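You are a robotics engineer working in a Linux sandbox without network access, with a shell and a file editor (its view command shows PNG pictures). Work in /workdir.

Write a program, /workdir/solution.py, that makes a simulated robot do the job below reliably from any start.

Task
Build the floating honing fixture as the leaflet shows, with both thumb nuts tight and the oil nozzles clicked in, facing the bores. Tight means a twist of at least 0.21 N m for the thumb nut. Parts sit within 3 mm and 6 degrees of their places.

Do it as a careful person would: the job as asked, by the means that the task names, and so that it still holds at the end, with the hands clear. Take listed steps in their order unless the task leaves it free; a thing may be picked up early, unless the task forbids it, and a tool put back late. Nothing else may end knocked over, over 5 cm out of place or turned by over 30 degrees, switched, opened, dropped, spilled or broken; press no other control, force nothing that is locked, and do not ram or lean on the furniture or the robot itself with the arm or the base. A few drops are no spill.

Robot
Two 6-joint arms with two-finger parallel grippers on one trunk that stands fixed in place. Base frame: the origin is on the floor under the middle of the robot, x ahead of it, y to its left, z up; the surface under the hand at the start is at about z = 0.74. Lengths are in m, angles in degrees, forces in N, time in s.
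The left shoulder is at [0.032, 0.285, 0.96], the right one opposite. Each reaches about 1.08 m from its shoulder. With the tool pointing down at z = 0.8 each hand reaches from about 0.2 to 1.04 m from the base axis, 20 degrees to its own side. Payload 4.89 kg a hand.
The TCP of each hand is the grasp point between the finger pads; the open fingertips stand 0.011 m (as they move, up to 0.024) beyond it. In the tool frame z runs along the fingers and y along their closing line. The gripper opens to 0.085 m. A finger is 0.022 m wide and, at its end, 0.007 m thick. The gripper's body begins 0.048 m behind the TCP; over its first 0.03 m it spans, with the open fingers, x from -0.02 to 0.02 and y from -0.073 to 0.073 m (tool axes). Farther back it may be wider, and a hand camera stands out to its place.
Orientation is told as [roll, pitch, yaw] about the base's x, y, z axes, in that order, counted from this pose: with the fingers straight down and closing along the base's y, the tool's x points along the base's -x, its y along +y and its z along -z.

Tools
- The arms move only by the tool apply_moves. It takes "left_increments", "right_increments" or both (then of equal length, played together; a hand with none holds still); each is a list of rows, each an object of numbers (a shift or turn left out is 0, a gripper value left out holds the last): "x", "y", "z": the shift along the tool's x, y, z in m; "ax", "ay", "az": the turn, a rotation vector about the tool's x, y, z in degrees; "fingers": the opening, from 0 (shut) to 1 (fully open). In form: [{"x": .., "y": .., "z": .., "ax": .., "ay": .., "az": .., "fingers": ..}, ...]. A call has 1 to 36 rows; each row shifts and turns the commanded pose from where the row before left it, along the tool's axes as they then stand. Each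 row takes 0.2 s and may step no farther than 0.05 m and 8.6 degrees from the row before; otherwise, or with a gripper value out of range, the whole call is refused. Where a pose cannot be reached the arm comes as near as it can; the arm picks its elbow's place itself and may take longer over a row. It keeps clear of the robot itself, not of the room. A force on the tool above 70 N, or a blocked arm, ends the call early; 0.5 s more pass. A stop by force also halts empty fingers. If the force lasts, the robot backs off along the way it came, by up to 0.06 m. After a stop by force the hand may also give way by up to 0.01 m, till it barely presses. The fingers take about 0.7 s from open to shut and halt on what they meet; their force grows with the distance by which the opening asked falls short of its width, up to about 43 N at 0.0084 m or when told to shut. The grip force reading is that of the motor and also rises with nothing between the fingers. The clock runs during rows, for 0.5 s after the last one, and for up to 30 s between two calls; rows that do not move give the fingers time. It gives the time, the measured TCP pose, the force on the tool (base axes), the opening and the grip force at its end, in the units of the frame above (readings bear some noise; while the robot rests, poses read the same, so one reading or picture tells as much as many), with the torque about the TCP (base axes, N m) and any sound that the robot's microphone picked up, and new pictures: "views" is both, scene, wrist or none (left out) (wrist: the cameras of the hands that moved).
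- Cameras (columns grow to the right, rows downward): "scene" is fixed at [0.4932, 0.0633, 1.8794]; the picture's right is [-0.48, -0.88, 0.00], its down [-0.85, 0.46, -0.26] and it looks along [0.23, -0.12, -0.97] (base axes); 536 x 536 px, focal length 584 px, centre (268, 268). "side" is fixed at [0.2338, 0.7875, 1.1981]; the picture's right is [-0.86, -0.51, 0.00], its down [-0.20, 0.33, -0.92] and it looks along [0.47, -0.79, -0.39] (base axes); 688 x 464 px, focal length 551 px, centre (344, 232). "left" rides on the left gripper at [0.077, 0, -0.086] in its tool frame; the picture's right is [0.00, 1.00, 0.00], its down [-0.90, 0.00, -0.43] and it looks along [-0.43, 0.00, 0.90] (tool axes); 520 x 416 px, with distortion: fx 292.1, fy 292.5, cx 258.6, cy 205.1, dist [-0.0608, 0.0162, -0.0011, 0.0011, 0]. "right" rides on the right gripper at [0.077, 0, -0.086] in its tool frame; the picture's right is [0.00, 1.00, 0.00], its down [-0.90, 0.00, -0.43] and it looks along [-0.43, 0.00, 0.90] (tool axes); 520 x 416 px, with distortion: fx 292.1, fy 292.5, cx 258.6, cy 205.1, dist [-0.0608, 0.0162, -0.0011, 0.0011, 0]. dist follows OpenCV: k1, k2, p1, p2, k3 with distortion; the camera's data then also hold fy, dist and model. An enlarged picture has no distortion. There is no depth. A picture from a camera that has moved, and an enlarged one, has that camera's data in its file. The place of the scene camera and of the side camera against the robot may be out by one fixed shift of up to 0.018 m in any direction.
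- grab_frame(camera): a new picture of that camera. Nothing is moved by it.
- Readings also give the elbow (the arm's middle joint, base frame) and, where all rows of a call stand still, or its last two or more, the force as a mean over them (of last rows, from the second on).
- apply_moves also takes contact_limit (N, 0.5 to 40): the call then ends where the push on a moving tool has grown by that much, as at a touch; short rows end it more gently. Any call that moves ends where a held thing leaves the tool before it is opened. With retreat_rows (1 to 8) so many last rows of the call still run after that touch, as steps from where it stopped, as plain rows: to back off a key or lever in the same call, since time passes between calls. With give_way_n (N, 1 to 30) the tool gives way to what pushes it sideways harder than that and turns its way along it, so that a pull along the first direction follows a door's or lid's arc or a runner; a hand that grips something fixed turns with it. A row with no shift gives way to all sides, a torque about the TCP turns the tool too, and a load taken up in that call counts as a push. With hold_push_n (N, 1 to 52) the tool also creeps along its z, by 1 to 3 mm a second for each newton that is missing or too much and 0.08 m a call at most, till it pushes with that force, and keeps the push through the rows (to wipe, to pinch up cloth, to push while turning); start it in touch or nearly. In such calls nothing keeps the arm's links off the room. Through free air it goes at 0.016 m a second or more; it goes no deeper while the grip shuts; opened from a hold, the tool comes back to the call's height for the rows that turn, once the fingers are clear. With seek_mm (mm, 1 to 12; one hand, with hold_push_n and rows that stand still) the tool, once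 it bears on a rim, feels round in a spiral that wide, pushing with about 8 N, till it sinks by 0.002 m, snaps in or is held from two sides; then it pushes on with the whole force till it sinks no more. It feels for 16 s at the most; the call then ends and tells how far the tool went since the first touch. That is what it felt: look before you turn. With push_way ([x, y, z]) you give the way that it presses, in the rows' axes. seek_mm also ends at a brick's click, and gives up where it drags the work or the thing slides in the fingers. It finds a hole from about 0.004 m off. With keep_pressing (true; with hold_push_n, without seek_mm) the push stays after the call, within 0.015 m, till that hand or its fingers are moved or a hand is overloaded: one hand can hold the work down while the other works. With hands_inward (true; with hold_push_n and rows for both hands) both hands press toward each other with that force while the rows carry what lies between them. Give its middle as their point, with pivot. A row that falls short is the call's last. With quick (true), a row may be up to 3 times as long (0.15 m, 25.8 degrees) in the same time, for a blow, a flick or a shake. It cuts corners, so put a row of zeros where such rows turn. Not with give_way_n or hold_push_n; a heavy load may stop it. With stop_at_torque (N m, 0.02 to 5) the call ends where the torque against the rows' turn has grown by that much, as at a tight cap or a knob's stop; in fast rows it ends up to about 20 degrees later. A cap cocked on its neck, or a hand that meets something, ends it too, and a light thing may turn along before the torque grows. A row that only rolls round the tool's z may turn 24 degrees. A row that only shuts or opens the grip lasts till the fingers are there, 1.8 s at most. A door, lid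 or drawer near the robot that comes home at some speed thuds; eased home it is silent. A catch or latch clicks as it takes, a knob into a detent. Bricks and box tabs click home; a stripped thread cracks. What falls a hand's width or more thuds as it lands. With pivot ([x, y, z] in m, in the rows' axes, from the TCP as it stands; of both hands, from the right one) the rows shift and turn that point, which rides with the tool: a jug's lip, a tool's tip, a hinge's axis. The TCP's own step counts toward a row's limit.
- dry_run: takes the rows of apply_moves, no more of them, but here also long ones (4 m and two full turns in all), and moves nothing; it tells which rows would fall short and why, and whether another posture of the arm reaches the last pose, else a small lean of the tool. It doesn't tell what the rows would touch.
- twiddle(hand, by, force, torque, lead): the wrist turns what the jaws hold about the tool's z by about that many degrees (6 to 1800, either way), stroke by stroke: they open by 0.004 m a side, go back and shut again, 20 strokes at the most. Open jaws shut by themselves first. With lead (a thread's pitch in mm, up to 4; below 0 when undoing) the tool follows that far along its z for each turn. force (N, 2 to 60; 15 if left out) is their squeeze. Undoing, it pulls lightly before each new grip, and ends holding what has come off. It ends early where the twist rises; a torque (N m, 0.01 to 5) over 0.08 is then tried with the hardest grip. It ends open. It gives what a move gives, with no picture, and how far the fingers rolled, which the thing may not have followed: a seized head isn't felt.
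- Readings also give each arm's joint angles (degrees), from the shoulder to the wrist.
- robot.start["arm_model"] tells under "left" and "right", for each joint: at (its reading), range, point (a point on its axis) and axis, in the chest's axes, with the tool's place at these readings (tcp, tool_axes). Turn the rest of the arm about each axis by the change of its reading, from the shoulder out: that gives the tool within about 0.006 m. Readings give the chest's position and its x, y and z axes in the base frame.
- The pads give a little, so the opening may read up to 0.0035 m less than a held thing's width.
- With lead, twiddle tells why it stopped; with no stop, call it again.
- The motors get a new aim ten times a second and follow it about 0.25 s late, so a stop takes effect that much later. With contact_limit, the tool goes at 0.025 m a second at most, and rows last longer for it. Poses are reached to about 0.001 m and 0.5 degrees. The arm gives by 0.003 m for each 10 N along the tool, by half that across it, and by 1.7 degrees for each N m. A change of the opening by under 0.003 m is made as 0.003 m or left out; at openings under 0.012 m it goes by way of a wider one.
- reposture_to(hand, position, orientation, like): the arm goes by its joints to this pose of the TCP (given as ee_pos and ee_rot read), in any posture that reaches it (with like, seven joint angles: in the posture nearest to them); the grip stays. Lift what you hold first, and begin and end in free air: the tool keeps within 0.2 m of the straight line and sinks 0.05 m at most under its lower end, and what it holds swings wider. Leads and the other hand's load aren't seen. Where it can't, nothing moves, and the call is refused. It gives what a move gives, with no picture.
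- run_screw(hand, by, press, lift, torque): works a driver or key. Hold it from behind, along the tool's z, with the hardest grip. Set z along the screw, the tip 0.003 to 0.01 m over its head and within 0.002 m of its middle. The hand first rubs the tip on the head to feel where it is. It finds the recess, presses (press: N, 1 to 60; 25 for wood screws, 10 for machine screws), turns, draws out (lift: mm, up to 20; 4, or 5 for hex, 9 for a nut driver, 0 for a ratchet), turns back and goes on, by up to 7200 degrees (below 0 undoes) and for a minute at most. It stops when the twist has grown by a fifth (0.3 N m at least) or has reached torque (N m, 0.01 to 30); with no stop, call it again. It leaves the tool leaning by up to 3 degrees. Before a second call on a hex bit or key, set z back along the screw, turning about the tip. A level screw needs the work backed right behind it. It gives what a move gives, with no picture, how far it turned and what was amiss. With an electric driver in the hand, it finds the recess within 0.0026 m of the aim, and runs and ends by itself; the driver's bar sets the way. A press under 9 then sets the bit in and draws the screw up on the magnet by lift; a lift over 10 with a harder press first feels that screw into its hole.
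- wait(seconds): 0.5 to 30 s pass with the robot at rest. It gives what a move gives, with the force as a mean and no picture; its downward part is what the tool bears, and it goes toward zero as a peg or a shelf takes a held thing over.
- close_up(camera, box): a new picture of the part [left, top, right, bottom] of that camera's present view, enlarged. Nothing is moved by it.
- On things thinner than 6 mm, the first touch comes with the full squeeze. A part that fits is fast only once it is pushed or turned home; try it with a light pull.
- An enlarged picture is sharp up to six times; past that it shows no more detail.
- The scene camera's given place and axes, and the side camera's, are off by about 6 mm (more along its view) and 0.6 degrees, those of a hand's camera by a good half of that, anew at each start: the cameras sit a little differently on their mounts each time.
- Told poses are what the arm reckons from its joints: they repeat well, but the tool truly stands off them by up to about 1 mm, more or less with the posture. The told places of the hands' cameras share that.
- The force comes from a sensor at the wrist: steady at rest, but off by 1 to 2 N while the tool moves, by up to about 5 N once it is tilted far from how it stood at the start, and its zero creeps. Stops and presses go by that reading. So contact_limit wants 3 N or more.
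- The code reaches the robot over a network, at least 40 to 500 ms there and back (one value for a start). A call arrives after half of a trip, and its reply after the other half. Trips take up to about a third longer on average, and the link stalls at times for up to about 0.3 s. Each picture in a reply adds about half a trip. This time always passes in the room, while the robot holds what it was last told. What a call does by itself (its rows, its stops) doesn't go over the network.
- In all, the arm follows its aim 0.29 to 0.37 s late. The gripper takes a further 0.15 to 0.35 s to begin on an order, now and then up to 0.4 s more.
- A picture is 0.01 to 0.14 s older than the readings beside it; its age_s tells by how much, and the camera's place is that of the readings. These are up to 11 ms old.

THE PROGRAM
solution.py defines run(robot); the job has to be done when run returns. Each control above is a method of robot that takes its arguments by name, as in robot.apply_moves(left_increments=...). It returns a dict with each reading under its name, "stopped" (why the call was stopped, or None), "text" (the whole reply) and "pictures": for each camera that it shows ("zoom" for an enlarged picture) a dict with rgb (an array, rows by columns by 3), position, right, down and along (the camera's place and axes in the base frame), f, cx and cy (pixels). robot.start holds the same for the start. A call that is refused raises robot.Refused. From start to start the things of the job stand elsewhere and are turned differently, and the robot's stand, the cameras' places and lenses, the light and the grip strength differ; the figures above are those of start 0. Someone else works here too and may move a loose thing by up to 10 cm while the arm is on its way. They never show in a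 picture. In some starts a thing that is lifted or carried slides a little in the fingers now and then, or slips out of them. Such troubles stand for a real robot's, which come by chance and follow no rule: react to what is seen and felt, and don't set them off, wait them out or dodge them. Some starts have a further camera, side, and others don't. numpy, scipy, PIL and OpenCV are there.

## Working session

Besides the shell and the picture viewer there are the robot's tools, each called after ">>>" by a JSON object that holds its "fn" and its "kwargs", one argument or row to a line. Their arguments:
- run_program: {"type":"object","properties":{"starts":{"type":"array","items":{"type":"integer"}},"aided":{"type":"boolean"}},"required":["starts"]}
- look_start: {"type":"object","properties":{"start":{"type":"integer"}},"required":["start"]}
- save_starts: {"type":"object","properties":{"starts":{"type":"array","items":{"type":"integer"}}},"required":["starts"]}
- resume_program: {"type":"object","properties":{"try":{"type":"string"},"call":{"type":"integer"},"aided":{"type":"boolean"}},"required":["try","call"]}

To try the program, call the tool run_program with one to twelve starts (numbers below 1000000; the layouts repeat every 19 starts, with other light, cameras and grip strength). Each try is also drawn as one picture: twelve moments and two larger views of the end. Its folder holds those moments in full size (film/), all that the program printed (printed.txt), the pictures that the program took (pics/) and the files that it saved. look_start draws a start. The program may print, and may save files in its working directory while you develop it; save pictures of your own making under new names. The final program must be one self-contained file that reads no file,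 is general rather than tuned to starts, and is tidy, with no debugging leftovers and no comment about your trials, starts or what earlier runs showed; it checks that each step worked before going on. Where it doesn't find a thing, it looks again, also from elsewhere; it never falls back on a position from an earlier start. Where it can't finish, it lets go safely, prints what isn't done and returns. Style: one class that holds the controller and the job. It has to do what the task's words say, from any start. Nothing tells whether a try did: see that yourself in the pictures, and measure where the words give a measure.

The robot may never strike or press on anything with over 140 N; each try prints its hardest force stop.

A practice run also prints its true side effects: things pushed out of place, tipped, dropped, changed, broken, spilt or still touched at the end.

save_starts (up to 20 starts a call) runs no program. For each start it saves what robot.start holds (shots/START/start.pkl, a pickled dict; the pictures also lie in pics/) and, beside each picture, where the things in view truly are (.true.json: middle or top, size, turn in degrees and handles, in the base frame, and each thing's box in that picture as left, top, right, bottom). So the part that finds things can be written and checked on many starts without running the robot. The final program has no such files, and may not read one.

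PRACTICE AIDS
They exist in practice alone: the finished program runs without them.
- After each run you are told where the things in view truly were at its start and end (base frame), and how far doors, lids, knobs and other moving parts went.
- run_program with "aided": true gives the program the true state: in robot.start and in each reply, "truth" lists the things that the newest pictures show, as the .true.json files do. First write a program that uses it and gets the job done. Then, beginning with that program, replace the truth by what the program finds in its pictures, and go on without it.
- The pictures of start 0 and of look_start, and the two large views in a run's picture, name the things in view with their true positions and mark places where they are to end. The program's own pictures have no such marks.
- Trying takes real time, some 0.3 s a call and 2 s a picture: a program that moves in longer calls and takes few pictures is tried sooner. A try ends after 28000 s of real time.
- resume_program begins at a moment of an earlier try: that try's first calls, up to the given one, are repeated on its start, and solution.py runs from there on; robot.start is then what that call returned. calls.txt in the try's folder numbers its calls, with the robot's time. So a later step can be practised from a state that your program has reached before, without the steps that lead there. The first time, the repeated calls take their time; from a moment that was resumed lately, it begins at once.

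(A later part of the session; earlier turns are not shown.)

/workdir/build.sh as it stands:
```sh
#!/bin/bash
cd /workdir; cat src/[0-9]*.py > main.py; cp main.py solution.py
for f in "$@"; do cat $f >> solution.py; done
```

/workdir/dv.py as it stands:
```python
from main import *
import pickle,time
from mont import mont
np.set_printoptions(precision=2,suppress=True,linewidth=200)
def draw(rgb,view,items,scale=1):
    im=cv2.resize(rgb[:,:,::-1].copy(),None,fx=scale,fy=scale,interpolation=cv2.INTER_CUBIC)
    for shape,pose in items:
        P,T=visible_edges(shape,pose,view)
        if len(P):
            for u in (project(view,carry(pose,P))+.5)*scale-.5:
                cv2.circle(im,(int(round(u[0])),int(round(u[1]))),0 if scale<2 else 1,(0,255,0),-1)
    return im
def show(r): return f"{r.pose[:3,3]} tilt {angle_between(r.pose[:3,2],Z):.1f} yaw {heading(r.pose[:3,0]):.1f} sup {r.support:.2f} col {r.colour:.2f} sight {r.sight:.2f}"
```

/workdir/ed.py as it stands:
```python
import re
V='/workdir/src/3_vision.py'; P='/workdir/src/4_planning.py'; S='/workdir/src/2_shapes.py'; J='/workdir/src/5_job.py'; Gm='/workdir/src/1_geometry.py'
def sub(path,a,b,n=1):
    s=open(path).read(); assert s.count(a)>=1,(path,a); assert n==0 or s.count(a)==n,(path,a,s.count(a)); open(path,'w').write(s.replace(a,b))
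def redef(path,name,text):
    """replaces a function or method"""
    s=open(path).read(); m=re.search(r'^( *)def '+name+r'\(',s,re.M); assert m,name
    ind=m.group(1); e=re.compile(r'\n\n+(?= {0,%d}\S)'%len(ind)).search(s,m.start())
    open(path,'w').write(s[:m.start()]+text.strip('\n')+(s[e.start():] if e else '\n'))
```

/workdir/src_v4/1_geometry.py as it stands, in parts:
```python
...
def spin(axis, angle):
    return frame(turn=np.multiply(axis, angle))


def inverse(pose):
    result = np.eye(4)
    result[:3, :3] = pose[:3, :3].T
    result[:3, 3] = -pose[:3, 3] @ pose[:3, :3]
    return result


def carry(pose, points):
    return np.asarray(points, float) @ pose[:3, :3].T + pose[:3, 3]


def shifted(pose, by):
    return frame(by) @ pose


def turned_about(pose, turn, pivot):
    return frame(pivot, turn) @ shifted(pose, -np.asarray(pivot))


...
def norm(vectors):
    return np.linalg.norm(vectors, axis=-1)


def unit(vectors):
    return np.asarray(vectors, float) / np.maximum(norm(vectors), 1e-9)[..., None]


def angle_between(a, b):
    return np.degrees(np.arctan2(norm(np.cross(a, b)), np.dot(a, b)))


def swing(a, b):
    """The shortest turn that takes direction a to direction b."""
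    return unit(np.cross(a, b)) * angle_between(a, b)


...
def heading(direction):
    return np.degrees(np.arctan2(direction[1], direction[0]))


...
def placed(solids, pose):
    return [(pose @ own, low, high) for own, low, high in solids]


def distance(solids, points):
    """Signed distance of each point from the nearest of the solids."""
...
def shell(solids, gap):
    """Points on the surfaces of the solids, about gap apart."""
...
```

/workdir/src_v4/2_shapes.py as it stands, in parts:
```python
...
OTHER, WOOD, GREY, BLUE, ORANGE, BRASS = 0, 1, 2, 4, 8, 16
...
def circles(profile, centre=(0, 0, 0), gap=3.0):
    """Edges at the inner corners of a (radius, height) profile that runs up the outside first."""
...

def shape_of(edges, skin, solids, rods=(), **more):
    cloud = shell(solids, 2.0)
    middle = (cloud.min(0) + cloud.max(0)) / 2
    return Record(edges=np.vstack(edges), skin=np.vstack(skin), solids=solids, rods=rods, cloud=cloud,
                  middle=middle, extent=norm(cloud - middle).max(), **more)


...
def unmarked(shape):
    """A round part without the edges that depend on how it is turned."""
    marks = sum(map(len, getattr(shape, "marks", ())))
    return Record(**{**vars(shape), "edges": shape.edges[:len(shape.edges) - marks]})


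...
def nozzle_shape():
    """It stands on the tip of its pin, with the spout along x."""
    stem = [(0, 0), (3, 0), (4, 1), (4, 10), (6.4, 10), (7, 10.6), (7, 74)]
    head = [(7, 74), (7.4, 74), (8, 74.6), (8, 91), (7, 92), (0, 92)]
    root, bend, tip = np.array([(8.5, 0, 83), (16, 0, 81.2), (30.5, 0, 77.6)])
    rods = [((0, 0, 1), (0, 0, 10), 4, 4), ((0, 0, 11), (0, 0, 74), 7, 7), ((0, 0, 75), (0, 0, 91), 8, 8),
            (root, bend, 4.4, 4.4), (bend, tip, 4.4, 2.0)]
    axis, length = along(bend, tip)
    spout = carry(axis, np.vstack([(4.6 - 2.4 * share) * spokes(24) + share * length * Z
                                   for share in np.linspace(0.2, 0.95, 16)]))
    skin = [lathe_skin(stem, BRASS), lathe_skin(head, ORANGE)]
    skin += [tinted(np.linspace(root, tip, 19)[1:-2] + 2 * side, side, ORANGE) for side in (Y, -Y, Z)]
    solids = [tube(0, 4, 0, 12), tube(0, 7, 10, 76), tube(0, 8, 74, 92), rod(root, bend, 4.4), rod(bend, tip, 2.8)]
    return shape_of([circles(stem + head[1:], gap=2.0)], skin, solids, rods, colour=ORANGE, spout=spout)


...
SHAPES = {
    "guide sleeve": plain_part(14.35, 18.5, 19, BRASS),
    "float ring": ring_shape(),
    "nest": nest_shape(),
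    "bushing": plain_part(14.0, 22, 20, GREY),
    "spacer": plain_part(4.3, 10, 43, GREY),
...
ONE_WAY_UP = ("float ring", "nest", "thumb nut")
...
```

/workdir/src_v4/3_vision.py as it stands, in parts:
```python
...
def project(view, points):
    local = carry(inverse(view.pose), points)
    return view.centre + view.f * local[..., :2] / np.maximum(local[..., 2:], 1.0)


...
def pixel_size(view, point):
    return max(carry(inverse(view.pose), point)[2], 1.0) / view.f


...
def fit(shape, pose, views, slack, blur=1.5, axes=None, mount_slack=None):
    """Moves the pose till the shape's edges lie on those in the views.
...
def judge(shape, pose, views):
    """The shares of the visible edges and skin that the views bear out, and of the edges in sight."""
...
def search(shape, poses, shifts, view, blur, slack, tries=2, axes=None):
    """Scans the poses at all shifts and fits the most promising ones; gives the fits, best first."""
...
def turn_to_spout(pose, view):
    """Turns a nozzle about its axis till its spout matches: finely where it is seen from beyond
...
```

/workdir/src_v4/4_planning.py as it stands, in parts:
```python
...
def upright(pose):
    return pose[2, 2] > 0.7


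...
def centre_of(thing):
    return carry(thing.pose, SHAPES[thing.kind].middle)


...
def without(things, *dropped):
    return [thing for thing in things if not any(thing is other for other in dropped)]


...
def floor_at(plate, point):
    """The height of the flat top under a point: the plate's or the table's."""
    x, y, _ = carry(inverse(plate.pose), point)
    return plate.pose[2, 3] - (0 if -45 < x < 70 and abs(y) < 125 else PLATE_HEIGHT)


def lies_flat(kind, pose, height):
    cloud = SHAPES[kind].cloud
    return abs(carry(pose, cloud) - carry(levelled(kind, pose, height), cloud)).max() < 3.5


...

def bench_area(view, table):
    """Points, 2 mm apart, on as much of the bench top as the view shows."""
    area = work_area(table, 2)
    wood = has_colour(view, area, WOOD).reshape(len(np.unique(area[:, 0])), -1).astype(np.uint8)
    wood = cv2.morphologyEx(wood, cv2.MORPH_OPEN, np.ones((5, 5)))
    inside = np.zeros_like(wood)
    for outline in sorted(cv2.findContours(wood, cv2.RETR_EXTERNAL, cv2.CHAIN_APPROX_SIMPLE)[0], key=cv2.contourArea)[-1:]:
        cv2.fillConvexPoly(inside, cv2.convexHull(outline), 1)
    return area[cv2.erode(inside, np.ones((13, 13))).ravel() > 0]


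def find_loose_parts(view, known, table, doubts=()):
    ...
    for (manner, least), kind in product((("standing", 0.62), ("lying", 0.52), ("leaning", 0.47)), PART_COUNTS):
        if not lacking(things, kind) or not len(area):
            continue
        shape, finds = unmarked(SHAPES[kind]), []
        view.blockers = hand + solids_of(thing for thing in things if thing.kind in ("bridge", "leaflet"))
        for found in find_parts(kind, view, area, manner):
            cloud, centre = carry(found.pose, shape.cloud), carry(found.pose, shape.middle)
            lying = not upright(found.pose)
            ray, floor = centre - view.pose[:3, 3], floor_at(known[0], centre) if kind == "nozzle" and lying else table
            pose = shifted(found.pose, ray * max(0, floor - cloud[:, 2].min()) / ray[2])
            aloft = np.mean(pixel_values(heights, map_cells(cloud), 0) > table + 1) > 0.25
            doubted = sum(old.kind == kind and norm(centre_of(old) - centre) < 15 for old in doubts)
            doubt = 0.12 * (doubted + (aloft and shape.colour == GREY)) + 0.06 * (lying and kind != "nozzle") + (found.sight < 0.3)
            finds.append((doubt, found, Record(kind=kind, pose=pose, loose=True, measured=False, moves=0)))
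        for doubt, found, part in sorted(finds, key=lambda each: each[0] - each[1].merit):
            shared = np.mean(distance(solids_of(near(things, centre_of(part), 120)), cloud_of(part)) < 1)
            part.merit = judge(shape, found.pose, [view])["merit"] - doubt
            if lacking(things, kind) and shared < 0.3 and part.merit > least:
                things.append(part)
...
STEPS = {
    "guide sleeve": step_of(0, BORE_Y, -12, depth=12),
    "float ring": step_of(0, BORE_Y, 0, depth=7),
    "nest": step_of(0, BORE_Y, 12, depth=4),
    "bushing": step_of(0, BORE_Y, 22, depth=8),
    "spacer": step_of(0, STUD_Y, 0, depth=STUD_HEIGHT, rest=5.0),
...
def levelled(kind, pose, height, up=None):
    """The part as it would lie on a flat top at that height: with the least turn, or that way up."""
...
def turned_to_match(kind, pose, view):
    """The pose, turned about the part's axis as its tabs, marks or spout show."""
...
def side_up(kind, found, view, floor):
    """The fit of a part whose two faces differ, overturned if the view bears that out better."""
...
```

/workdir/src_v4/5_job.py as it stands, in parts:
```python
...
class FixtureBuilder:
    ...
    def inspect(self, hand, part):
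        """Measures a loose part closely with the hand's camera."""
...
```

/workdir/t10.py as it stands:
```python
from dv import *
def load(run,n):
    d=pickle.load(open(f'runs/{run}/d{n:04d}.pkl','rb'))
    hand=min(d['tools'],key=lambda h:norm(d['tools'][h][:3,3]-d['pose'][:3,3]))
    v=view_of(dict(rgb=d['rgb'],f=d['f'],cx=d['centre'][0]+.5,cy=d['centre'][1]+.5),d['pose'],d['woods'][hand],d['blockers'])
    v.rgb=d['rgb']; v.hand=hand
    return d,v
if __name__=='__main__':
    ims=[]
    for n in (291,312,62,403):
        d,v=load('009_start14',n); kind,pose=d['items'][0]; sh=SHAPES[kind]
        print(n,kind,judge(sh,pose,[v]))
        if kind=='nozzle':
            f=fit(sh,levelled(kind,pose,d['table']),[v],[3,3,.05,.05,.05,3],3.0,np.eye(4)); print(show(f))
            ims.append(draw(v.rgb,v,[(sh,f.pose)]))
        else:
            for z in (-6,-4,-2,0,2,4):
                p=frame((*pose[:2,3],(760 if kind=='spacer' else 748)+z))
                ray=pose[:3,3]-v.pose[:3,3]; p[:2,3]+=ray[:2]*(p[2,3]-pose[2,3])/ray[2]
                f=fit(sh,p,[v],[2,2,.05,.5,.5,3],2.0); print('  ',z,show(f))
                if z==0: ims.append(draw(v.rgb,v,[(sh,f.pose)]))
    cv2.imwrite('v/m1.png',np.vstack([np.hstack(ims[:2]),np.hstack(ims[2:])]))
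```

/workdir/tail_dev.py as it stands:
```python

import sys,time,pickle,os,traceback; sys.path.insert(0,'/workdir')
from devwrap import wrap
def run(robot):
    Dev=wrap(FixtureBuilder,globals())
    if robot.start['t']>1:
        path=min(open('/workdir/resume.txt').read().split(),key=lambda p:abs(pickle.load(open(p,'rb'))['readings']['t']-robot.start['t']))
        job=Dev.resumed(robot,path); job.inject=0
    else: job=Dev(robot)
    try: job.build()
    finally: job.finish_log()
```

```bash
cd /workdir; cat > e9.py <<'EOF'
from ed import *
sub(S,'''def shape_of(edges, skin, solids, rods=(), **more):
    cloud = shell(solids, 2.0)
    middle = (cloud.min(0) + cloud.max(0)) / 2
''','''def shape_of(edges, skin, solids, rods=(), middle=None, **more):
    cloud = shell(solids, 2.0)
    middle = (cloud.min(0) + cloud.max(0)) / 2 if middle is None else middle
''')
sub(S,'skin, solids, rods, colour=ORANGE, spout=spout)','skin, solids, rods, 46 * Z, colour=ORANGE, spout=spout)')
redef(P,'settled','''
def flat_fit(kind, pose, view, floor, up=None):
    """The fit of a part that lies flat on the floor, from a pose that looks alike in the view. A
    nozzle that is laid a given way up may roll, as its spout may rest on something."""
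    shape = unmarked(SHAPES[kind])
    flat = levelled(kind, pose, floor, up)
    drop, ray = carry(flat, shape.middle) - carry(pose, shape.middle), carry(pose, shape.middle) - view.pose[:3, 3]
    flat = shifted(flat, ray * drop[2] / ray[2] - drop)
    slack = [3, 3, 0.05, 0.05 if up is None else 10, 0.05, 2]
    return fit(shape, flat, [view], slack, 2.5, spin(Z, heading(flat[:3, 2])))


def settled(kind, found, view, floor, props):
    """A part's pose from its fit in a close view: plumb in a hole, or flat on the floor unless the
    view speaks against that. props are the solids that it may lean on."""
    shape = unmarked(SHAPES[kind])
    if kind == "nozzle" and found.pose[2, 2] > 0.97:
        plumb = turned_about(found.pose, swing(found.pose[:3, 2], Z), carry(found.pose, 88 * Z))
        return turn_to_spout(fit(shape, plumb, [view], [2, 2, 2, 0.05, 0.05, 2], 1.0).pose, view)
    if kind in ONE_WAY_UP:
        found = side_up(kind, found, view, floor)
    pose = turned_to_match(kind, found.pose, view)
    flat, cloud = flat_fit(kind, pose, view, floor), carry(pose, shape.cloud)
    if kind == "nozzle" and pose[2, 0] > 0:
        rolled = flat_fit(kind, pose, view, floor, unit(pose[2, :3] * (1, 1, 0)))
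        flat = rolled if rolled.merit > flat.merit + 0.03 else flat
    propped = distance(props, cloud[cloud[:, 2] > floor + 5]).min(initial=9) < 4 and cloud[:, 2].min() > floor - 3
    if lies_flat(kind, pose, floor) or flat.merit > judge(shape, pose, [view])["merit"] - (0.03 if propped else 0.12):
        return flat.pose if kind == "nozzle" else levelled(kind, turned_to_match(kind, flat.pose, view), floor)
    return raised_to(shape, pose, view, floor)
''')
sub(P,'''def bench_area(''','''def raised_to(shape, pose, view, floor):
    """The pose, slid up the line of sight as far as it is sunk into the floor."""
    ray = carry(pose, shape.middle) - view.pose[:3, 3]
    return shifted(pose, ray * max(0, floor - carry(pose, shape.cloud)[:, 2].min()) / ray[2])


def bench_area(''')
sub(P,'''            ray, floor = centre - view.pose[:3, 3], floor_at(known[0], centre) if kind == "nozzle" and lying else table
            pose = shifted(found.pose, ray * max(0, floor - cloud[:, 2].min()) / ray[2])
''','''            pose = raised_to(shape, found.pose, view, floor_at(known[0], centre) if kind == "nozzle" and lying else table)
''')
EOF
python3 e9.py; ./build.sh tail_dev.py; cat t25.py | head -40; ls runs/021_start132/ck*
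```

```text
from t10 import *
import glob
shape=SHAPES['nozzle']
for f in sorted(glob.glob('runs/01[4-6]*/d*_hold_nozzle.jpg')):
    run=f.split('/')[1]; n=int(f.split('/')[2][1:5])
    d,v=load(run,n); kind,pose=d['items'][0]; tool=d['tools'][v.hand]
    g=inverse(tool)@pose
    if g[2,2]>-.85 or norm(g[:3,3])>110: continue
    pads=carry(tool,(tip_reach(16)-5)*Z); t=time.time()
    F=[fit(shape,turned_about(pose,turn*tool[:3,1],pads),[v],[1.5,1,1.5,3,1.5,2],1.0,tool) for turn in spread(15,3)]
    T=[turn_of(inverse(tool)@x.pose@inverse(g))[1] for x in F]
    sc=[x.support+.1*x.colour for x in F]; b=int(np.argmax(sc))
    print(run,n,'now %.2f'%judge(shape,pose,[v])['support'],'best turn %.1f sup %.2f'%(T[b],F[b].support),'foot',carry(inverse(tool),F[b].pose[:3,3])-g[:3,3],' '.join('%.0f:%.2f'%(a,x.support) for a,x in zip(T,F)),'%.1fs'%(time.time()-t))
runs/021_start132/ck108.pkl
runs/021_start132/ck156.pkl
runs/021_start132/ck192.pkl
runs/021_start132/ck216.pkl
runs/021_start132/ck236.pkl
runs/021_start132/ck259.pkl
runs/021_start132/ck284.pkl
runs/021_start132/ck305.pkl
runs/021_start132/ck326.pkl
runs/021_start132/ck350.pkl
runs/021_start132/ck369.pkl
runs/021_start132/ck391.pkl
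runs/021_start132/ck415.pkl
runs/021_start132/ck42.pkl
runs/021_start132/ck450.pkl
runs/021_start132/ck472.pkl
runs/021_start132/ck520.pkl
runs/021_start132/ck568.pkl
runs/021_start132/ck64.pkl
runs/021_start132/ck88.pkl
```

```bash
cd /workdir; cat > t28.py <<'EOF'
"""re-run inspect on logged close views: python3 t28.py glob kind"""
from t10 import *
import glob,sys,re
class Fake(FixtureBuilder):
    def __init__(s): pass
    def part_view(s,hand,part,margin=8):
        d,v=load(s.run,s.n); return v
ims=[];cnt=0
for f in sorted(glob.glob(f'runs/{sys.argv[1]}/d*_see_{sys.argv[2]}.jpg')):
    run=f.split('/')[1]; n=int(f.split('/')[2][1:5])
    d,v=load(run,n); kind,pose=d['items'][0]
    cks=[int(c.split('ck')[-1][:-4]) for c in glob.glob(f'runs/{run}/ck*.pkl')]; cks=[c for c in cks if c<=n]
    if not cks: continue
    j=Fake(); j.doubts=[]; vars(j).update(pickle.load(open(f'runs/{run}/ck{max(cks)}.pkl','rb'))); j.run,j.n=run,n
    line=[l for l in open(f'runs/{run}/log.txt') if l.startswith(f'[{n} ') and 'inspect' in l][0]
    moved=np.array(re.search(r'moved \[(.*?)\]',line).group(1).split(),float)
    own=[t for t in j.things if t.loose and t.kind==kind]
    if own: j.things=without(j.things,min(own,key=lambda t:norm(t.pose[:3,3]-pose[:3,3])))
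    part=Record(kind=kind,pose=shifted(pose,-moved),loose=True); j.things.append(part)
    old=judge(SHAPES[kind],pose,[v])['merit']; cnt+=1
    try: j.inspect(v.hand,part)
    except RuntimeError as e:
        if old>.45: print(run,n,'LOST',old)
        continue
    new=judge(SHAPES[kind],part.pose,[v])['merit']; C=SHAPES[kind].cloud
    dev=distance(placed(SHAPES[kind].solids,pose),carry(part.pose,C)).max()
    low=lambda p:carry(p,C)[:,2].min()-j.table
    if dev>1.2 or not lies_flat(kind,part.pose,floor_at(j.plate,centre_of(part))) and not upright(part.pose):
        print(run,n,kind,'dev %.1f merit %.2f -> %.2f low %.1f -> %.1f tilt %.1f -> %.1f spout up %.2f -> %.2f'%(dev,old,new,low(pose),low(part.pose),angle_between(pose[:3,2],Z),angle_between(part.pose[:3,2],Z),pose[2,0],part.pose[2,0]),flush=True)
print(cnt)
EOF
time python3 t28.py '0[12][1469]_*' nozzle; python3 t28.py '01[578]_*' nozzle
```

```text
016_start102 612 nozzle dev 8.4 merit 0.71 -> 0.78 low 14.5 -> 13.0 tilt 6.2 -> 0.0 spout up -0.11 -> -0.00
016_start102 637 nozzle dev 6.4 merit 0.80 -> 0.71 low 11.1 -> 8.6 tilt 5.0 -> 0.0 spout up -0.09 -> -0.00
016_start112 487 nozzle dev 5.7 merit 0.78 -> 0.66 low 15.8 -> 13.9 tilt 4.5 -> 0.0 spout up -0.08 -> -0.00
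016_start97 573 nozzle dev 10.8 merit 0.71 -> 0.77 low 16.1 -> 13.2 tilt 7.8 -> 0.0 spout up -0.14 -> -0.00
016_start99 527 nozzle dev 0.8 merit 0.83 -> 0.83 low 0.0 -> 0.0 tilt 92.8 -> 92.2 spout up -0.21 -> -0.21
016_start99 561 nozzle dev 2.2 merit 0.77 -> 0.74 low 12.1 -> 11.7 tilt 1.6 -> 0.0 spout up -0.03 -> -0.00
016_start99 584 nozzle dev 11.3 merit 0.69 -> 0.70 low 9.7 -> 9.0 tilt 7.6 -> 0.1 spout up -0.13 -> 0.00
021_start126 110 nozzle dev 8.6 merit 0.78 -> 0.72 low -7.6 -> -0.0 tilt 84.6 -> 89.1 spout up -0.19 -> -0.17
021_start129 47 nozzle dev 5.1 merit 0.75 -> 0.51 low -2.5 -> 0.0 tilt 69.6 -> 68.4 spout up -0.39 -> -0.40
021_start129 399 nozzle dev 10.0 merit 0.82 -> 0.42 low -9.0 -> 0.0 tilt 84.8 -> 85.0 spout up -0.19 -> -0.19
021_start129 403 nozzle dev 7.5 merit 0.80 -> 0.67 low -6.7 -> -0.0 tilt 85.9 -> 89.1 spout up -0.18 -> -0.17
021_start132 488 nozzle dev 7.6 merit 0.29 -> 0.74 low 0.0 -> -0.0 tilt 89.1 -> 89.1 spout up -0.17 -> -0.17
021_start132 494 nozzle dev 8.7 merit 0.80 -> 0.72 low -6.5 -> 0.0 tilt 85.8 -> 90.0 spout up 0.79 -> 0.76
021_start132 497 nozzle dev 22.0 merit 0.76 -> 0.73 low -5.0 -> -0.0 tilt 86.1 -> 89.1 spout up 0.78 -> -0.17
021_start132 534 nozzle dev 7.6 merit 0.28 -> 0.75 low 0.0 -> -0.0 tilt 89.1 -> 89.1 spout up -0.17 -> -0.17
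021_start132 540 nozzle dev 7.6 merit 0.77 -> 0.73 low -5.6 -> 0.0 tilt 86.3 -> 90.0 spout up 0.84 -> 0.76
021_start132 543 nozzle dev 22.5 merit 0.76 -> 0.63 low -6.7 -> -0.0 tilt 84.7 -> 89.1 spout up 0.83 -> -0.17
021_start132 581 nozzle dev 4.8 merit 0.32 -> 0.74 low 0.0 -> -0.0 tilt 89.1 -> 89.1 spout up -0.17 -> -0.17
79
015_start63 467 nozzle dev 5.8 merit 0.78 -> 0.83 low 14.3 -> 13.0 tilt 4.6 -> 0.0 spout up -0.08 -> -0.00
015_start63 527 nozzle dev 25.2 merit 0.62 -> 0.79 low 0.0 -> 1.0 tilt 89.1 -> 97.7 spout up -0.17 -> 0.99
015_start63 541 nozzle dev 23.2 merit 0.67 -> 0.79 low 0.0 -> -0.0 tilt 89.1 -> 89.1 spout up -0.17 -> -0.17
21
real	0m24.450s
user	0m23.613s
sys	0m0.901s
```

```bash
cd /workdir; cat > t29.py <<'EOF'
from t10 import *
import glob
sh=SHAPES['nozzle']; ims=[]
for run,n in (('021_start129',399),('021_start126',110),('021_start132',594)):
    d,v=load(run,n); kind,pose=d['items'][0]
    f=flat_fit('nozzle',pose,v,d['table']); print(show(f), v.rgb.shape, pixel_size(v,pose[:3,3]))
    im=draw(v.rgb,v,[(sh,f.pose)],3)
    u=(project(v,carry(f.pose,sh.cloud))*3); lo=np.maximum(u.min(0)-30,0).astype(int); hi=(u.max(0)+30).astype(int)
    im=im[lo[1]:hi[1],lo[0]:hi[0]]
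    if im.shape[1]>im.shape[0]: im=np.rot90(im).copy()
    ims.append(cv2.resize(im,None,fx=1000/im.shape[0],fy=1000/im.shape[0]))
cv2.imwrite('v/m1.png',np.hstack(ims))
EOF
python3 t29.py
```

```text
[578.66  84.24 747.99] tilt 89.1 yaw 127.1 sup 0.68 col 0.99 sight 0.92 (417, 520, 3) 0.27134200430421784
[723.4   -2.05 746.49] tilt 89.1 yaw 167.4 sup 0.73 col 0.99 sight 0.92 (417, 520, 3) 0.2820019646153972
[658.33 -64.34 746.1 ] tilt 89.1 yaw -10.2 sup 0.79 col 0.99 sight 0.95 (417, 520, 3) 0.3400673926372977
```

View /workdir/v/m1.png

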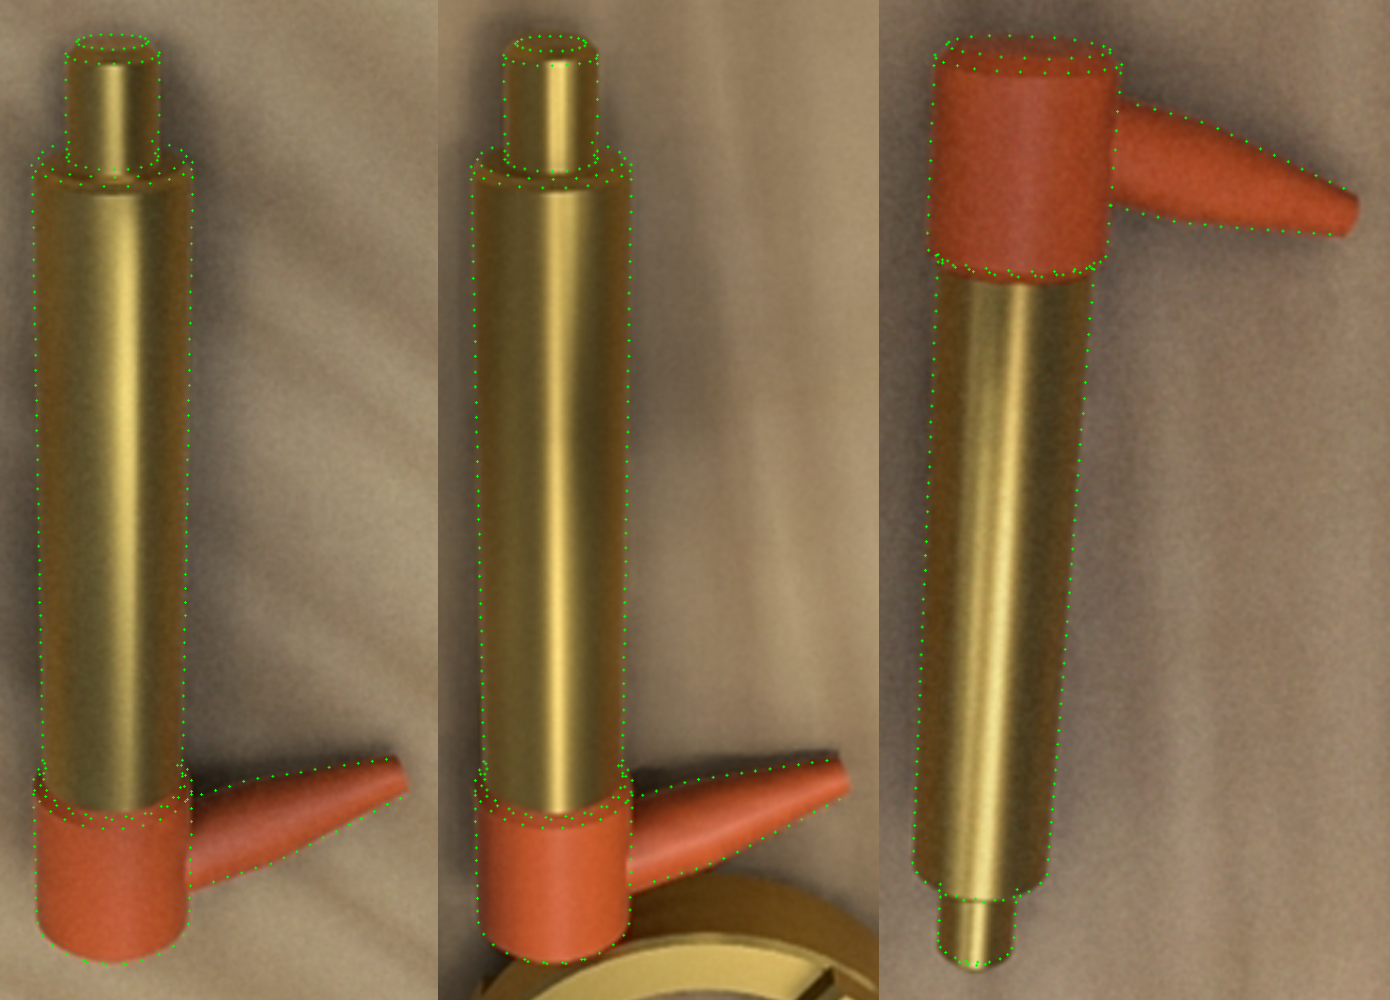

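```bash
cd /workdir; cat > t30.py <<'EOF'
from t10 import *
import glob,main
def make(p):
    stem = [(0, 0), (p['pr']-p['pc'], 0), (p['pr'], p['pc']), (p['pr'], p['sh']), (p['sr']-p['sc'], p['sh']), (p['sr'], p['sh']+p['sc']), (p['sr'], p['h0'])]
    head = [(p['sr'], p['h0']), (p['hr']-p['hc'], p['h0']), (p['hr'], p['h0']+p['hc']), (p['hr'], p['top']-p['tc']), (p['hr']-p['tc'], p['top']), (0, p['top'])]
    root, bend, tip = np.array([(8.5, 0, p['rz']), (p['bx'], 0, p['bz']), (p['tx'], 0, p['tz'])])
    rods = [((0, 0, 1), (0, 0, 10), p['pr'], p['pr']), ((0, 0, 11.5), (0, 0, 73.5), p['sr'], p['sr']), ((0, 0, 75), (0, 0, 91), p['hr'], p['hr']),
            (root, bend, p['r0'], p['r1']), (bend, tip, p['r1'], p['r2'])]
    s=Record(**vars(SHAPES['nozzle'])); s.edges=circles(stem+head[1:],gap=2.0); s.rods=rods; return s
P=dict(pr=4,pc=1,sh=10,sr=7,sc=.6,h0=74,hr=8,hc=.6,top=92,tc=1,rz=83,bx=16,bz=81.2,tx=30.5,tz=77.6,r0=4.4,r1=4.4,r2=2.0)
data=[]
for f in sorted(glob.glob('runs/0[12][1469]_*/d*_see_nozzle.jpg')):
    run=f.split('/')[1]; n=int(f.split('/')[2][1:5]); d,v=load(run,n); kind,pose=d['items'][0]
    if abs(pose[2,2])<.12 and abs(pose[2,0]+.17)<.05 and pose[2,3]<750:
        x=flat_fit('nozzle',pose,v,d['table'])
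        if x.merit>.66 and x.sight>.85: data.append((v,x.pose))
data=data[::2]; print(len(data))
def score(p,free=False):
    s=make(p); R=[fit(s,pose,[v],[3,3,4,6,6,6] if free else [1,1,.05,.05,.05,1],.6 if not free else 2.0,None if free else np.eye(4)) for v,pose in data]
    if free: print('tilt',np.array([angle_between(r.pose[:3,2],Z) for r in R]).round(1),'\nfoot dz',np.array([r.pose[2,3]-p0[2,3] for r,(v,p0) in zip(R,data)]).round(1))
    return np.mean([r.support for r in R])
print(score(P,True)); best=score(P); print(best)
for step in (.3,.15,.08):
    for k in P:
        for sg in (1,-1):
            ok=False
            while True:
                q=dict(P); q[k]=round(q[k]+sg*step*(4 if k=='bx' else 1),2)
                if q[k]<.1 or q['hr']-q['hc']<q['sr']+.05: break
                s=score(q)
                if s>best+3e-4: best,P,ok=s,q,True
                else: break
            if ok: break
    print(step,best,P,flush=True)
print(score(P,True))
EOF
time python3 t30.py
```

```text
27
tilt [85.8 85.5 90.3 86.1 85.1 85.5 91.9 89.9 89.6 90.2 86.5 86.5 86.  90.3 89.4 85.4 90.2 84.6 90.1 85.6 86.7 85.6 86.4 89.5 87.  85.5 90.1] 
foot dz [-7.  -6.7  0.8 -5.6 -8.5 -8.3  0.8 -0.7 -0.7 -0.  -4.8 -4.6 -6.   0.8 -0.9 -6.6  0.5 -8.3 -0.  -7.  -3.8 -6.1 -5.  -0.6 -5.3 -7.6  0.1]
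0.7986780207089614
0.7526258642985695
0.3 0.8595700964597119 {'pr': 4, 'pc': 0.4, 'sh': 10.3, 'sr': 6.7, 'sc': 0.6, 'h0': 73.4, 'hr': 7.7, 'hc': 0.9, 'top': 92, 'tc': 1.3, 'rz': 83.6, 'bx': 16, 'bz': 81.2, 'tx': 30.5, 'tz': 77.6, 'r0': 4.1, 'r1': 4.4, 'r2': 2.0}
0.15 0.8890900601987513 {'pr': 3.85, 'pc': 0.4, 'sh': 10.0, 'sr': 6.7, 'sc': 0.75, 'h0': 73.4, 'hr': 7.85, 'hc': 1.05, 'top': 92.15, 'tc': 1.45, 'rz': 83.6, 'bx': 16, 'bz': 81.35, 'tx': 30.2, 'tz': 77.45, 'r0': 4.25, 'r1': 4.25, 'r2': 2.0}
0.08 0.8898795521609001 {'pr': 3.93, 'pc': 0.4, 'sh': 10.0, 'sr': 6.7, 'sc': 0.75, 'h0': 73.4, 'hr': 7.85, 'hc': 1.05, 'top': 92.15, 'tc': 1.45, 'rz': 83.52, 'bx': 16, 'bz': 81.35, 'tx': 30.2, 'tz': 77.45, 'r0': 4.25, 'r1': 4.25, 'r2': 2.0}
tilt [89.8 89.6 88.6 89.9 89.2 89.4 89.1 88.7 88.6 88.8 90.1 90.2 89.7 88.7 88.7 89.4 88.7 89.2 88.6 89.4 89.2 89.  89.8 88.6 90.3 89.5 88.6] 
foot dz [ 1.6  1.3  0.8  2.3  0.3  0.7  0.3 -0.3 -0.3  0.2  2.6  2.8  1.7  0.7  0.5  1.4  0.8  0.5  0.1  0.6 -0.5 -0.7  1.9  0.1  2.7  0.4  0.5]
0.9044111642821762
real	2m6.482s
user	2m6.432s
sys	0m0.300s
```

```bash
cd /workdir; cat > e10.py <<'EOF'
from ed import *
sub(S,'''    stem = [(0, 0), (3, 0), (4, 1), (4, 10), (6.4, 10), (7, 10.6), (7, 74)]
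    head = [(7, 74), (7.4, 74), (8, 74.6), (8, 91), (7, 92), (0, 92)]
    root, bend, tip = np.array([(8.5, 0, 83), (16, 0, 81.2), (30.5, 0, 77.6)])
    rods = [((0, 0, 1), (0, 0, 10), 4, 4), ((0, 0, 11), (0, 0, 74), 7, 7), ((0, 0, 75), (0, 0, 91), 8, 8),
            (root, bend, 4.4, 4.4), (bend, tip, 4.4, 2.0)]
''','''    stem = [(0, 0), (3.5, 0), (3.9, 0.4), (3.9, 10), (5.95, 10), (6.7, 10.75), (6.7, 73.4)]
    head = [(6.7, 73.4), (6.8, 73.4), (7.85, 74.45), (7.85, 90.7), (6.4, 92.15), (0, 92.15)]
    root, bend, tip = np.array([(8.5, 0, 83.5), (16, 0, 81.35), (30.2, 0, 77.45)])
    rods = [(a * Z, b * Z, radius, radius) for a, b, radius in ((1, 10, 3.9), (11.5, 73.5, 6.7), (75, 91, 7.85))]
    rods += [(root, bend, 4.25, 4.25), (bend, tip, 4.25, 2.0)]
''')
EOF
python3 e10.py; ./build.sh tail_dev.py; python3 t28.py '0[12]?_*' nozzle; cat t24.py; python3 t24.py 2>&1 | tail -50
```

```text
015_start63 467 nozzle dev 7.3 merit 0.64 -> 0.87 low 14.3 -> 15.9 tilt 4.6 -> 0.0 spout up -0.08 -> 0.00
015_start63 527 nozzle dev 24.9 merit 0.43 -> 0.83 low 0.0 -> 0.6 tilt 89.1 -> 100.3 spout up -0.17 -> 0.98
015_start63 541 nozzle dev 22.9 merit 0.75 -> 0.90 low 0.0 -> 0.0 tilt 89.1 -> 89.1 spout up -0.17 -> -0.17
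016_start102 612 nozzle dev 9.6 merit 0.67 -> 0.81 low 14.5 -> 16.2 tilt 6.2 -> 0.0 spout up -0.11 -> -0.00
016_start102 637 nozzle dev 7.3 merit 0.70 -> 0.78 low 11.1 -> 12.0 tilt 5.0 -> 0.0 spout up -0.09 -> -0.00
016_start112 487 nozzle dev 6.6 merit 0.67 -> 0.75 low 15.8 -> 16.6 tilt 4.5 -> 0.0 spout up -0.08 -> -0.00
016_start97 573 nozzle dev 11.6 merit 0.66 -> 0.82 low 16.1 -> 16.9 tilt 7.8 -> 0.0 spout up -0.14 -> -0.00
016_start99 527 nozzle dev 4.3 merit 0.77 -> 0.90 low 0.1 -> 0.6 tilt 92.8 -> 95.5 spout up -0.21 -> -0.21
016_start99 561 nozzle dev 5.1 merit 0.68 -> 0.84 low 12.1 -> 16.0 tilt 1.6 -> 0.0 spout up -0.03 -> -0.00
016_start99 584 nozzle dev 11.2 merit 0.60 -> 0.72 low 9.7 -> 13.0 tilt 7.6 -> 0.1 spout up -0.13 -> 0.00
017_start95 551 nozzle dev 4.0 merit 0.78 -> 0.87 low 14.2 -> 17.8 tilt 0.0 -> 0.0 spout up -0.00 -> -0.00
017_start95 600 nozzle dev 8.7 merit 0.74 -> 0.63 low 13.4 -> 6.7 tilt 0.0 -> 0.0 spout up -0.00 -> -0.00
018_start99 584 nozzle dev 4.0 merit 0.56 -> 0.69 low 8.9 -> 12.6 tilt 0.1 -> 0.1 spout up 0.00 -> 0.00
018_start99 603 nozzle dev 3.9 merit 0.72 -> 0.81 low 12.9 -> 16.4 tilt 0.0 -> 0.0 spout up 0.00 -> 0.00
019_start102 637 nozzle dev 3.0 merit 0.68 -> 0.78 low 9.2 -> 12.0 tilt 0.0 -> 0.0 spout up -0.00 -> -0.00
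019_start102 655 nozzle dev 4.7 merit 0.76 -> 0.88 low 11.8 -> 16.1 tilt 0.0 -> 0.0 spout up -0.00 -> -0.00
019_start102 761 nozzle dev 4.3 merit 0.70 -> 0.81 low 15.0 -> 18.9 tilt 0.0 -> 0.0 spout up 0.00 -> 0.00
021_start124 608 nozzle dev 3.8 merit 0.75 -> 0.85 low 14.7 -> 18.1 tilt 0.0 -> 0.0 spout up -0.00 -> 0.00
021_start126 110 nozzle dev 8.6 merit 0.69 -> 0.87 low -7.6 -> -0.0 tilt 84.6 -> 89.1 spout up -0.19 -> -0.17
021_start127 467 nozzle dev 3.1 merit 0.65 -> 0.72 low 13.7 -> 16.5 tilt 0.0 -> 0.0 spout up -0.00 -> -0.00
021_start127 526 nozzle dev 4.4 merit 0.67 -> 0.77 low 13.1 -> 16.6 tilt 0.1 -> 0.1 spout up -0.00 -> 0.00
021_start129 47 nozzle dev 3.0 merit 0.76 -> 0.86 low -2.5 -> 0.2 tilt 69.6 -> 71.1 spout up -0.39 -> -0.40
021_start129 399 nozzle dev 10.1 merit 0.70 -> 0.82 low -9.0 -> -0.0 tilt 84.8 -> 89.1 spout up -0.19 -> -0.17
021_start129 403 nozzle dev 7.5 merit 0.73 -> 0.82 low -6.7 -> -0.0 tilt 85.9 -> 89.1 spout up -0.18 -> -0.17
021_start130 494 nozzle dev 3.0 merit 0.64 -> 0.69 low 14.2 -> 16.9 tilt 0.0 -> 0.0 spout up -0.00 -> -0.00
021_start132 488 nozzle dev 24.6 merit 0.29 -> 0.90 low 0.0 -> -0.0 tilt 89.1 -> 90.0 spout up -0.17 -> 0.78
021_start132 494 nozzle dev 8.5 merit 0.68 -> 0.87 low -6.5 -> 0.0 tilt 85.8 -> 90.0 spout up 0.79 -> 0.74
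021_start132 497 nozzle dev 8.2 merit 0.68 -> 0.87 low -5.0 -> 1.2 tilt 86.1 -> 89.6 spout up 0.78 -> 0.74
021_start132 534 nozzle dev 24.0 merit 0.26 -> 0.91 low 0.0 -> 0.0 tilt 89.1 -> 90.0 spout up -0.17 -> 0.74
021_start132 540 nozzle dev 7.4 merit 0.66 -> 0.86 low -5.6 -> 0.0 tilt 86.3 -> 90.0 spout up 0.84 -> 0.74
021_start132 543 nozzle dev 7.9 merit 0.70 -> 0.85 low -6.7 -> 0.0 tilt 84.7 -> 88.7 spout up 0.83 -> 0.74
021_start132 581 nozzle dev 23.5 merit 0.27 -> 0.92 low 0.0 -> 0.0 tilt 89.1 -> 90.0 spout up -0.17 -> 0.75
103
from t10 import *
import glob
def plumbed(pose,view):
    start=turned_about(pose,swing(pose[:3,2],Z),carry(pose,88*Z))
    return fit(SHAPES['nozzle'],start,[view],[2,2,2,.05,.05,2],1.0)
for f in sorted(glob.glob('runs/01[3-6]*/d*_seat_nozzle.jpg')+glob.glob('runs/016*/d*_see_nozzle.jpg')):
    run=f.split('/')[1]; n=int(f.split('/')[2][1:5])
    d,v=load(run,n); kind,pose=d['items'][0]
    if pose[2,2]<.9: continue
    cks=sorted(int(g.split('ck')[-1][:-4]) for g in glob.glob(f'runs/{run}/ck*.pkl')); ck=pickle.load(open(f'runs/{run}/ck{max(c for c in cks if c<=n)}.pkl','rb'))
    seat=min((ck['plate_poses'][v.hand]@p for p in STEPS['nozzle'].places),key=lambda s:norm(s[:3,3]-pose[:3,3]))
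    head=carry(inverse(seat)@pose,92*Z)-92*Z
    g=fit(SHAPES['nozzle'],seat,[v],[2,2,1.5,.05,.05,1],2.0); h=plumbed(pose,v)
    print(run,n,d['tag'],'head',head,'| plumb from seat',carry(inverse(seat),g.pose[:3,3]),'%.2f'%g.merit,'| plumbed',carry(inverse(seat),h.pose[:3,3]),'%.2f'%h.merit)
014_start58 460 seat nozzle head [-1.61 -0.03 -0.71] | plumb from seat [-0.5   0.25  1.73] 0.75 | plumbed [-0.52  0.25  1.7 ] 0.75
014_start58 553 seat nozzle head [-2.7  -0.37 -0.37] | plumb from seat [-1.27 -0.29  2.53] 0.73 | plumbed [-1.26 -0.3   2.63] 0.74
014_start60 423 seat nozzle head [-3.2   0.08 -0.48] | plumb from seat [-1.73 -0.    2.95] 0.73 | plumbed [-1.66 -0.    3.1 ] 0.74
014_start60 461 seat nozzle head [-2.52 -0.08  0.38] | plumb from seat [-1.85 -0.06  2.85] 0.76 | plumbed [-1.71 -0.06  3.14] 0.77
014_start63 467 seat nozzle head [-3.6   0.59 -0.14] | plumb from seat [-3.72  0.53  0.52] 0.75 | plumbed [-4.06  0.55  0.04] 0.76
014_start68 425 seat nozzle head [-1.01  0.39 -0.78] | plumb from seat [-0.44  0.47  0.76] 0.65 | plumbed [-0.53  0.49  0.64] 0.65
014_start68 523 seat nozzle head [-3.84  0.03  0.05] | plumb from seat [-2.7  -0.07  2.55] 0.70 | plumbed [-2.69 -0.07  2.64] 0.70
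015_start63 476 seat nozzle head [-1.84  0.31 -1.19] | plumb from seat [-0.21  0.22  1.58] 0.87 | plumbed [-0.34  0.21  1.41] 0.87
016_start102 612 see nozzle head [1.18 0.37 4.64] | plumb from seat [0.35 0.06 5.09] 0.79 | plumbed [1.04 0.08 6.49] 0.82
016_start102 623 seat nozzle head [-0.8   0.21 -0.57] | plumb from seat [ 0.62 -0.04  2.7 ] 0.78 | plumbed [ 0.73 -0.04  2.91] 0.79
016_start102 637 see nozzle head [0.94 0.33 1.41] | plumb from seat [0.07 0.15 1.57] 0.79 | plumbed [0.39 0.15 2.2 ] 0.79
016_start103 608 seat nozzle head [-0.73  0.29 -0.86] | plumb from seat [0.68 0.19 2.25] 0.86 | plumbed [0.73 0.19 2.35] 0.87
016_start103 643 seat nozzle head [-0.16 -0.45  0.24] | plumb from seat [ 1.05 -0.4   2.71] 0.87 | plumbed [ 1.24 -0.4   3.12] 0.87
016_start112 487 see nozzle head [0.57 0.58 5.83] | plumb from seat [-0.71  0.61  4.8 ] 0.73 | plumbed [0.08 0.61 6.47] 0.75
016_start112 499 seat nozzle head [-1.36 -0.02 -0.21] | plumb from seat [-0.42  0.16  2.  ] 0.81 | plumbed [-0.42  0.16  2.04] 0.81
016_start112 547 seat nozzle head [-0.91 -0.02 -0.38] | plumb from seat [0.68 0.04 2.41] 0.89 | plumbed [0.75 0.04 2.53] 0.89
016_start97 538 seat nozzle head [-2.08  0.1  -0.82] | plumb from seat [-0.44  0.08  2.78] 0.84 | plumbed [-0.44  0.08  2.8 ] 0.83
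016_start97 573 see nozzle head [1.69 0.03 5.51] | plumb from seat [ 0.55 -0.08  5.23] 0.81 | plumbed [ 1.28 -0.07  6.73] 0.82
016_start97 584 seat nozzle head [-0.02  0.1  -0.09] | plumb from seat [0.75 0.11 2.34] 0.85 | plumbed [0.87 0.11 2.59] 0.86
016_start99 561 see nozzle head [-1.27  0.1   2.46] | plumb from seat [-0.43 -0.13  4.71] 0.82 | plumbed [-0.01 -0.13  5.67] 0.84
016_start99 570 seat nozzle head [-2.38  0.66 -0.37] | plumb from seat [-1.15  0.35  3.03] 0.66 | plumbed [-1.09  0.35  3.16] 0.66
016_start99 584 see nozzle head [-2.09  0.78 -0.31] | plumb from seat [-1.41  0.44  2.8 ] 0.70 | plumbed [-1.38  0.43  2.89] 0.71
```

```bash
cd /workdir; cat > t31.py <<'EOF'
from t10 import *
import glob,main
exec(open('t30.py').read().split('P=dict')[0])
old=dict(pr=4,pc=1,sh=10,sr=7,sc=.6,h0=74,hr=8,hc=.6,top=92,tc=1,rz=83,bx=16,bz=81.2,tx=30.5,tz=77.6,r0=4.4,r1=4.4,r2=2.0)
new={'pr': 3.9, 'pc': 0.4, 'sh': 10.0, 'sr': 6.7, 'sc': 0.75, 'h0': 73.4, 'hr': 7.85, 'hc': 1.05, 'top': 92.15, 'tc': 1.45, 'rz': 83.52, 'bx': 16, 'bz': 81.35, 'tx': 30.2, 'tz': 77.45, 'r0': 4.25, 'r1': 4.25, 'r2': 2.0}
flat=[];seat=[];hold=[]
for f in sorted(glob.glob('runs/0[12][1469]_*/d*_nozzle.jpg')):
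    run=f.split('/')[1]; n=int(f.split('/')[2][1:5]); d,v=load(run,n); kind,pose=d['items'][0]
    if 'see_' in f and abs(pose[2,2])<.12 and abs(pose[2,0]+.17)<.05 and pose[2,3]<750:
        x=flat_fit('nozzle',pose,v,d['table'])
        if x.merit>.66 and x.sight>.85: flat.append((v,x.pose))
    if 'seat_' in f:
        cks=sorted(int(g.split('ck')[-1][:-4]) for g in glob.glob(f'runs/{run}/ck*.pkl')); ck=pickle.load(open(f'runs/{run}/ck{max(c for c in cks if c<=n)}.pkl','rb'))
        seat.append((v,min((ck['plate_poses'][v.hand]@p for p in STEPS['nozzle'].places),key=lambda s:norm(s[:3,3]-pose[:3,3]))))
    if 'hold_' in f and (inverse(d['tools'][v.hand])@pose)[2,2]<-.85 and norm((inverse(d['tools'][v.hand])@pose)[:3,3])<110: hold.append((v,pose,d['tools'][v.hand]))
flat=flat[::2]
def ms(a): return '%.1f+-%.1f'%(np.median(a),np.std(a))
def rep(name,s):
    R=[fit(s,p,[v],[3,3,4,6,6,6],2.0) for v,p in flat]
    print(name,'flat: tilt',ms([angle_between(r.pose[:3,2],Z) for r in R]),'dz',ms([r.pose[2,3]-p[2,3] for r,(v,p) in zip(R,flat)]),'sup %.2f'%np.mean([r.support for r in R]),end=' | ')
    R=[fit(s,p,[v],[2,2,2,.05,.05,2],2.0) for v,p in seat]; W=np.array([carry(inverse(p),r.pose[:3,3]) for r,(v,p) in zip(R,seat)])
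    print('seat x',ms(W[:,0]),'z',ms(W[:,2]),'sup %.2f'%np.mean([r.support for r in R]),end=' | ')
    R=[fit(s,p,[v],[1,1,1.5,3,1.5,2],1.0,t) for v,p,t in hold]; W=np.array([carry(inverse(t),r.pose[:3,3])-carry(inverse(t),p[:3,3]) for r,(v,p,t) in zip(R,hold)])
    print('hold x',ms(W[:,0]),'z',ms(W[:,2]),'sup %.2f'%np.mean([r.support for r in R]),len(flat),len(seat),len(hold),flush=True)
rep('old',make(old)); rep('new',make(new))
for name,ch in (('top8',dict(hr=8,tc=1,top=92)),('top8b',dict(hr=8,tc=1.2,top=92)),('top8c',dict(hr=8,tc=1.2,top=92,sr=6.8,r0=4.35,r1=4.35)),('7.85 tc1',dict(tc=1,top=92))):
    q=dict(new,**ch); s=make(q); rep(name,s)
    if q['hr']==8: s.rods=make(new).rods; rep(name+' rods new',s)
EOF
time python3 t31.py
```

```text
Traceback (most recent call last):
  File "/workdir/t31.py", line 13, in <module>
    cks=sorted(int(g.split('ck')[-1][:-4]) for g in glob.glob(f'runs/{run}/ck*.pkl')); ck=pickle.load(open(f'runs/{run}/ck{max(c for c in cks if c<=n)}.pkl','rb'))
                                                                                                                           ~~~^^^^^^^^^^^^^^^^^^^^^^^^
ValueError: max() iterable argument is empty

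real	0m0.369s
user	0m0.601s
sys	0m0.032s
```

```bash
cd /workdir; sed -i "s/    if 'seat_' in f:/    if 'seat_' in f and run[:3] in ('014','016','021'):/" t31.py; time python3 t31.py
```

```text
old flat: tilt 85.9+-2.2 dz -5.8+-3.5 sup 0.80 | seat x -1.5+-1.0 z -0.3+-0.5 sup 0.74 | hold x -0.1+-0.6 z 0.4+-0.6 sup 0.82 27 25 46
new flat: tilt 89.5+-0.5 dz 0.8+-1.0 sup 0.90 | seat x -0.3+-1.2 z 2.6+-0.8 sup 0.78 | hold x 1.1+-1.1 z -1.9+-0.8 sup 0.80 27 25 46
top8 flat: tilt 89.8+-0.5 dz 0.8+-1.1 sup 0.88 | seat x -0.9+-1.3 z 1.5+-0.9 sup 0.72 | hold x 0.9+-1.0 z -1.7+-0.9 sup 0.79 27 25 46
top8 rods new flat: tilt 89.8+-0.6 dz 0.9+-1.1 sup 0.89 | seat x -0.5+-1.2 z 1.8+-0.9 sup 0.73 | hold x 0.9+-1.0 z -1.5+-1.0 sup 0.78 27 25 46
top8b flat: tilt 89.6+-0.4 dz 0.8+-1.0 sup 0.89 | seat x -1.1+-1.3 z 1.4+-0.9 sup 0.72 | hold x 1.0+-1.0 z -1.7+-1.0 sup 0.78 27 25 46
top8b rods new flat: tilt 89.6+-0.5 dz 0.8+-1.0 sup 0.89 | seat x -0.8+-1.2 z 1.8+-0.8 sup 0.74 | hold x 0.9+-1.0 z -1.5+-0.9 sup 0.77 27 25 46
top8c flat: tilt 89.0+-0.3 dz -0.6+-1.0 sup 0.89 | seat x -1.3+-1.1 z 0.8+-0.6 sup 0.74 | hold x 0.7+-0.9 z -1.0+-0.8 sup 0.80 27 25 46
top8c rods new flat: tilt 89.4+-0.4 dz 0.6+-1.0 sup 0.90 | seat x -0.8+-1.2 z 1.8+-0.8 sup 0.73 | hold x 0.8+-1.0 z -1.5+-0.9 sup 0.76 27 25 46
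7.85 tc1 flat: tilt 89.7+-0.6 dz 0.9+-1.1 sup 0.89 | seat x -0.4+-1.2 z 2.3+-0.8 sup 0.75 | hold x 1.0+-1.0 z -1.7+-0.9 sup 0.78 27 25 46
real	1m3.858s
user	1m3.233s
sys	0m0.804s
```

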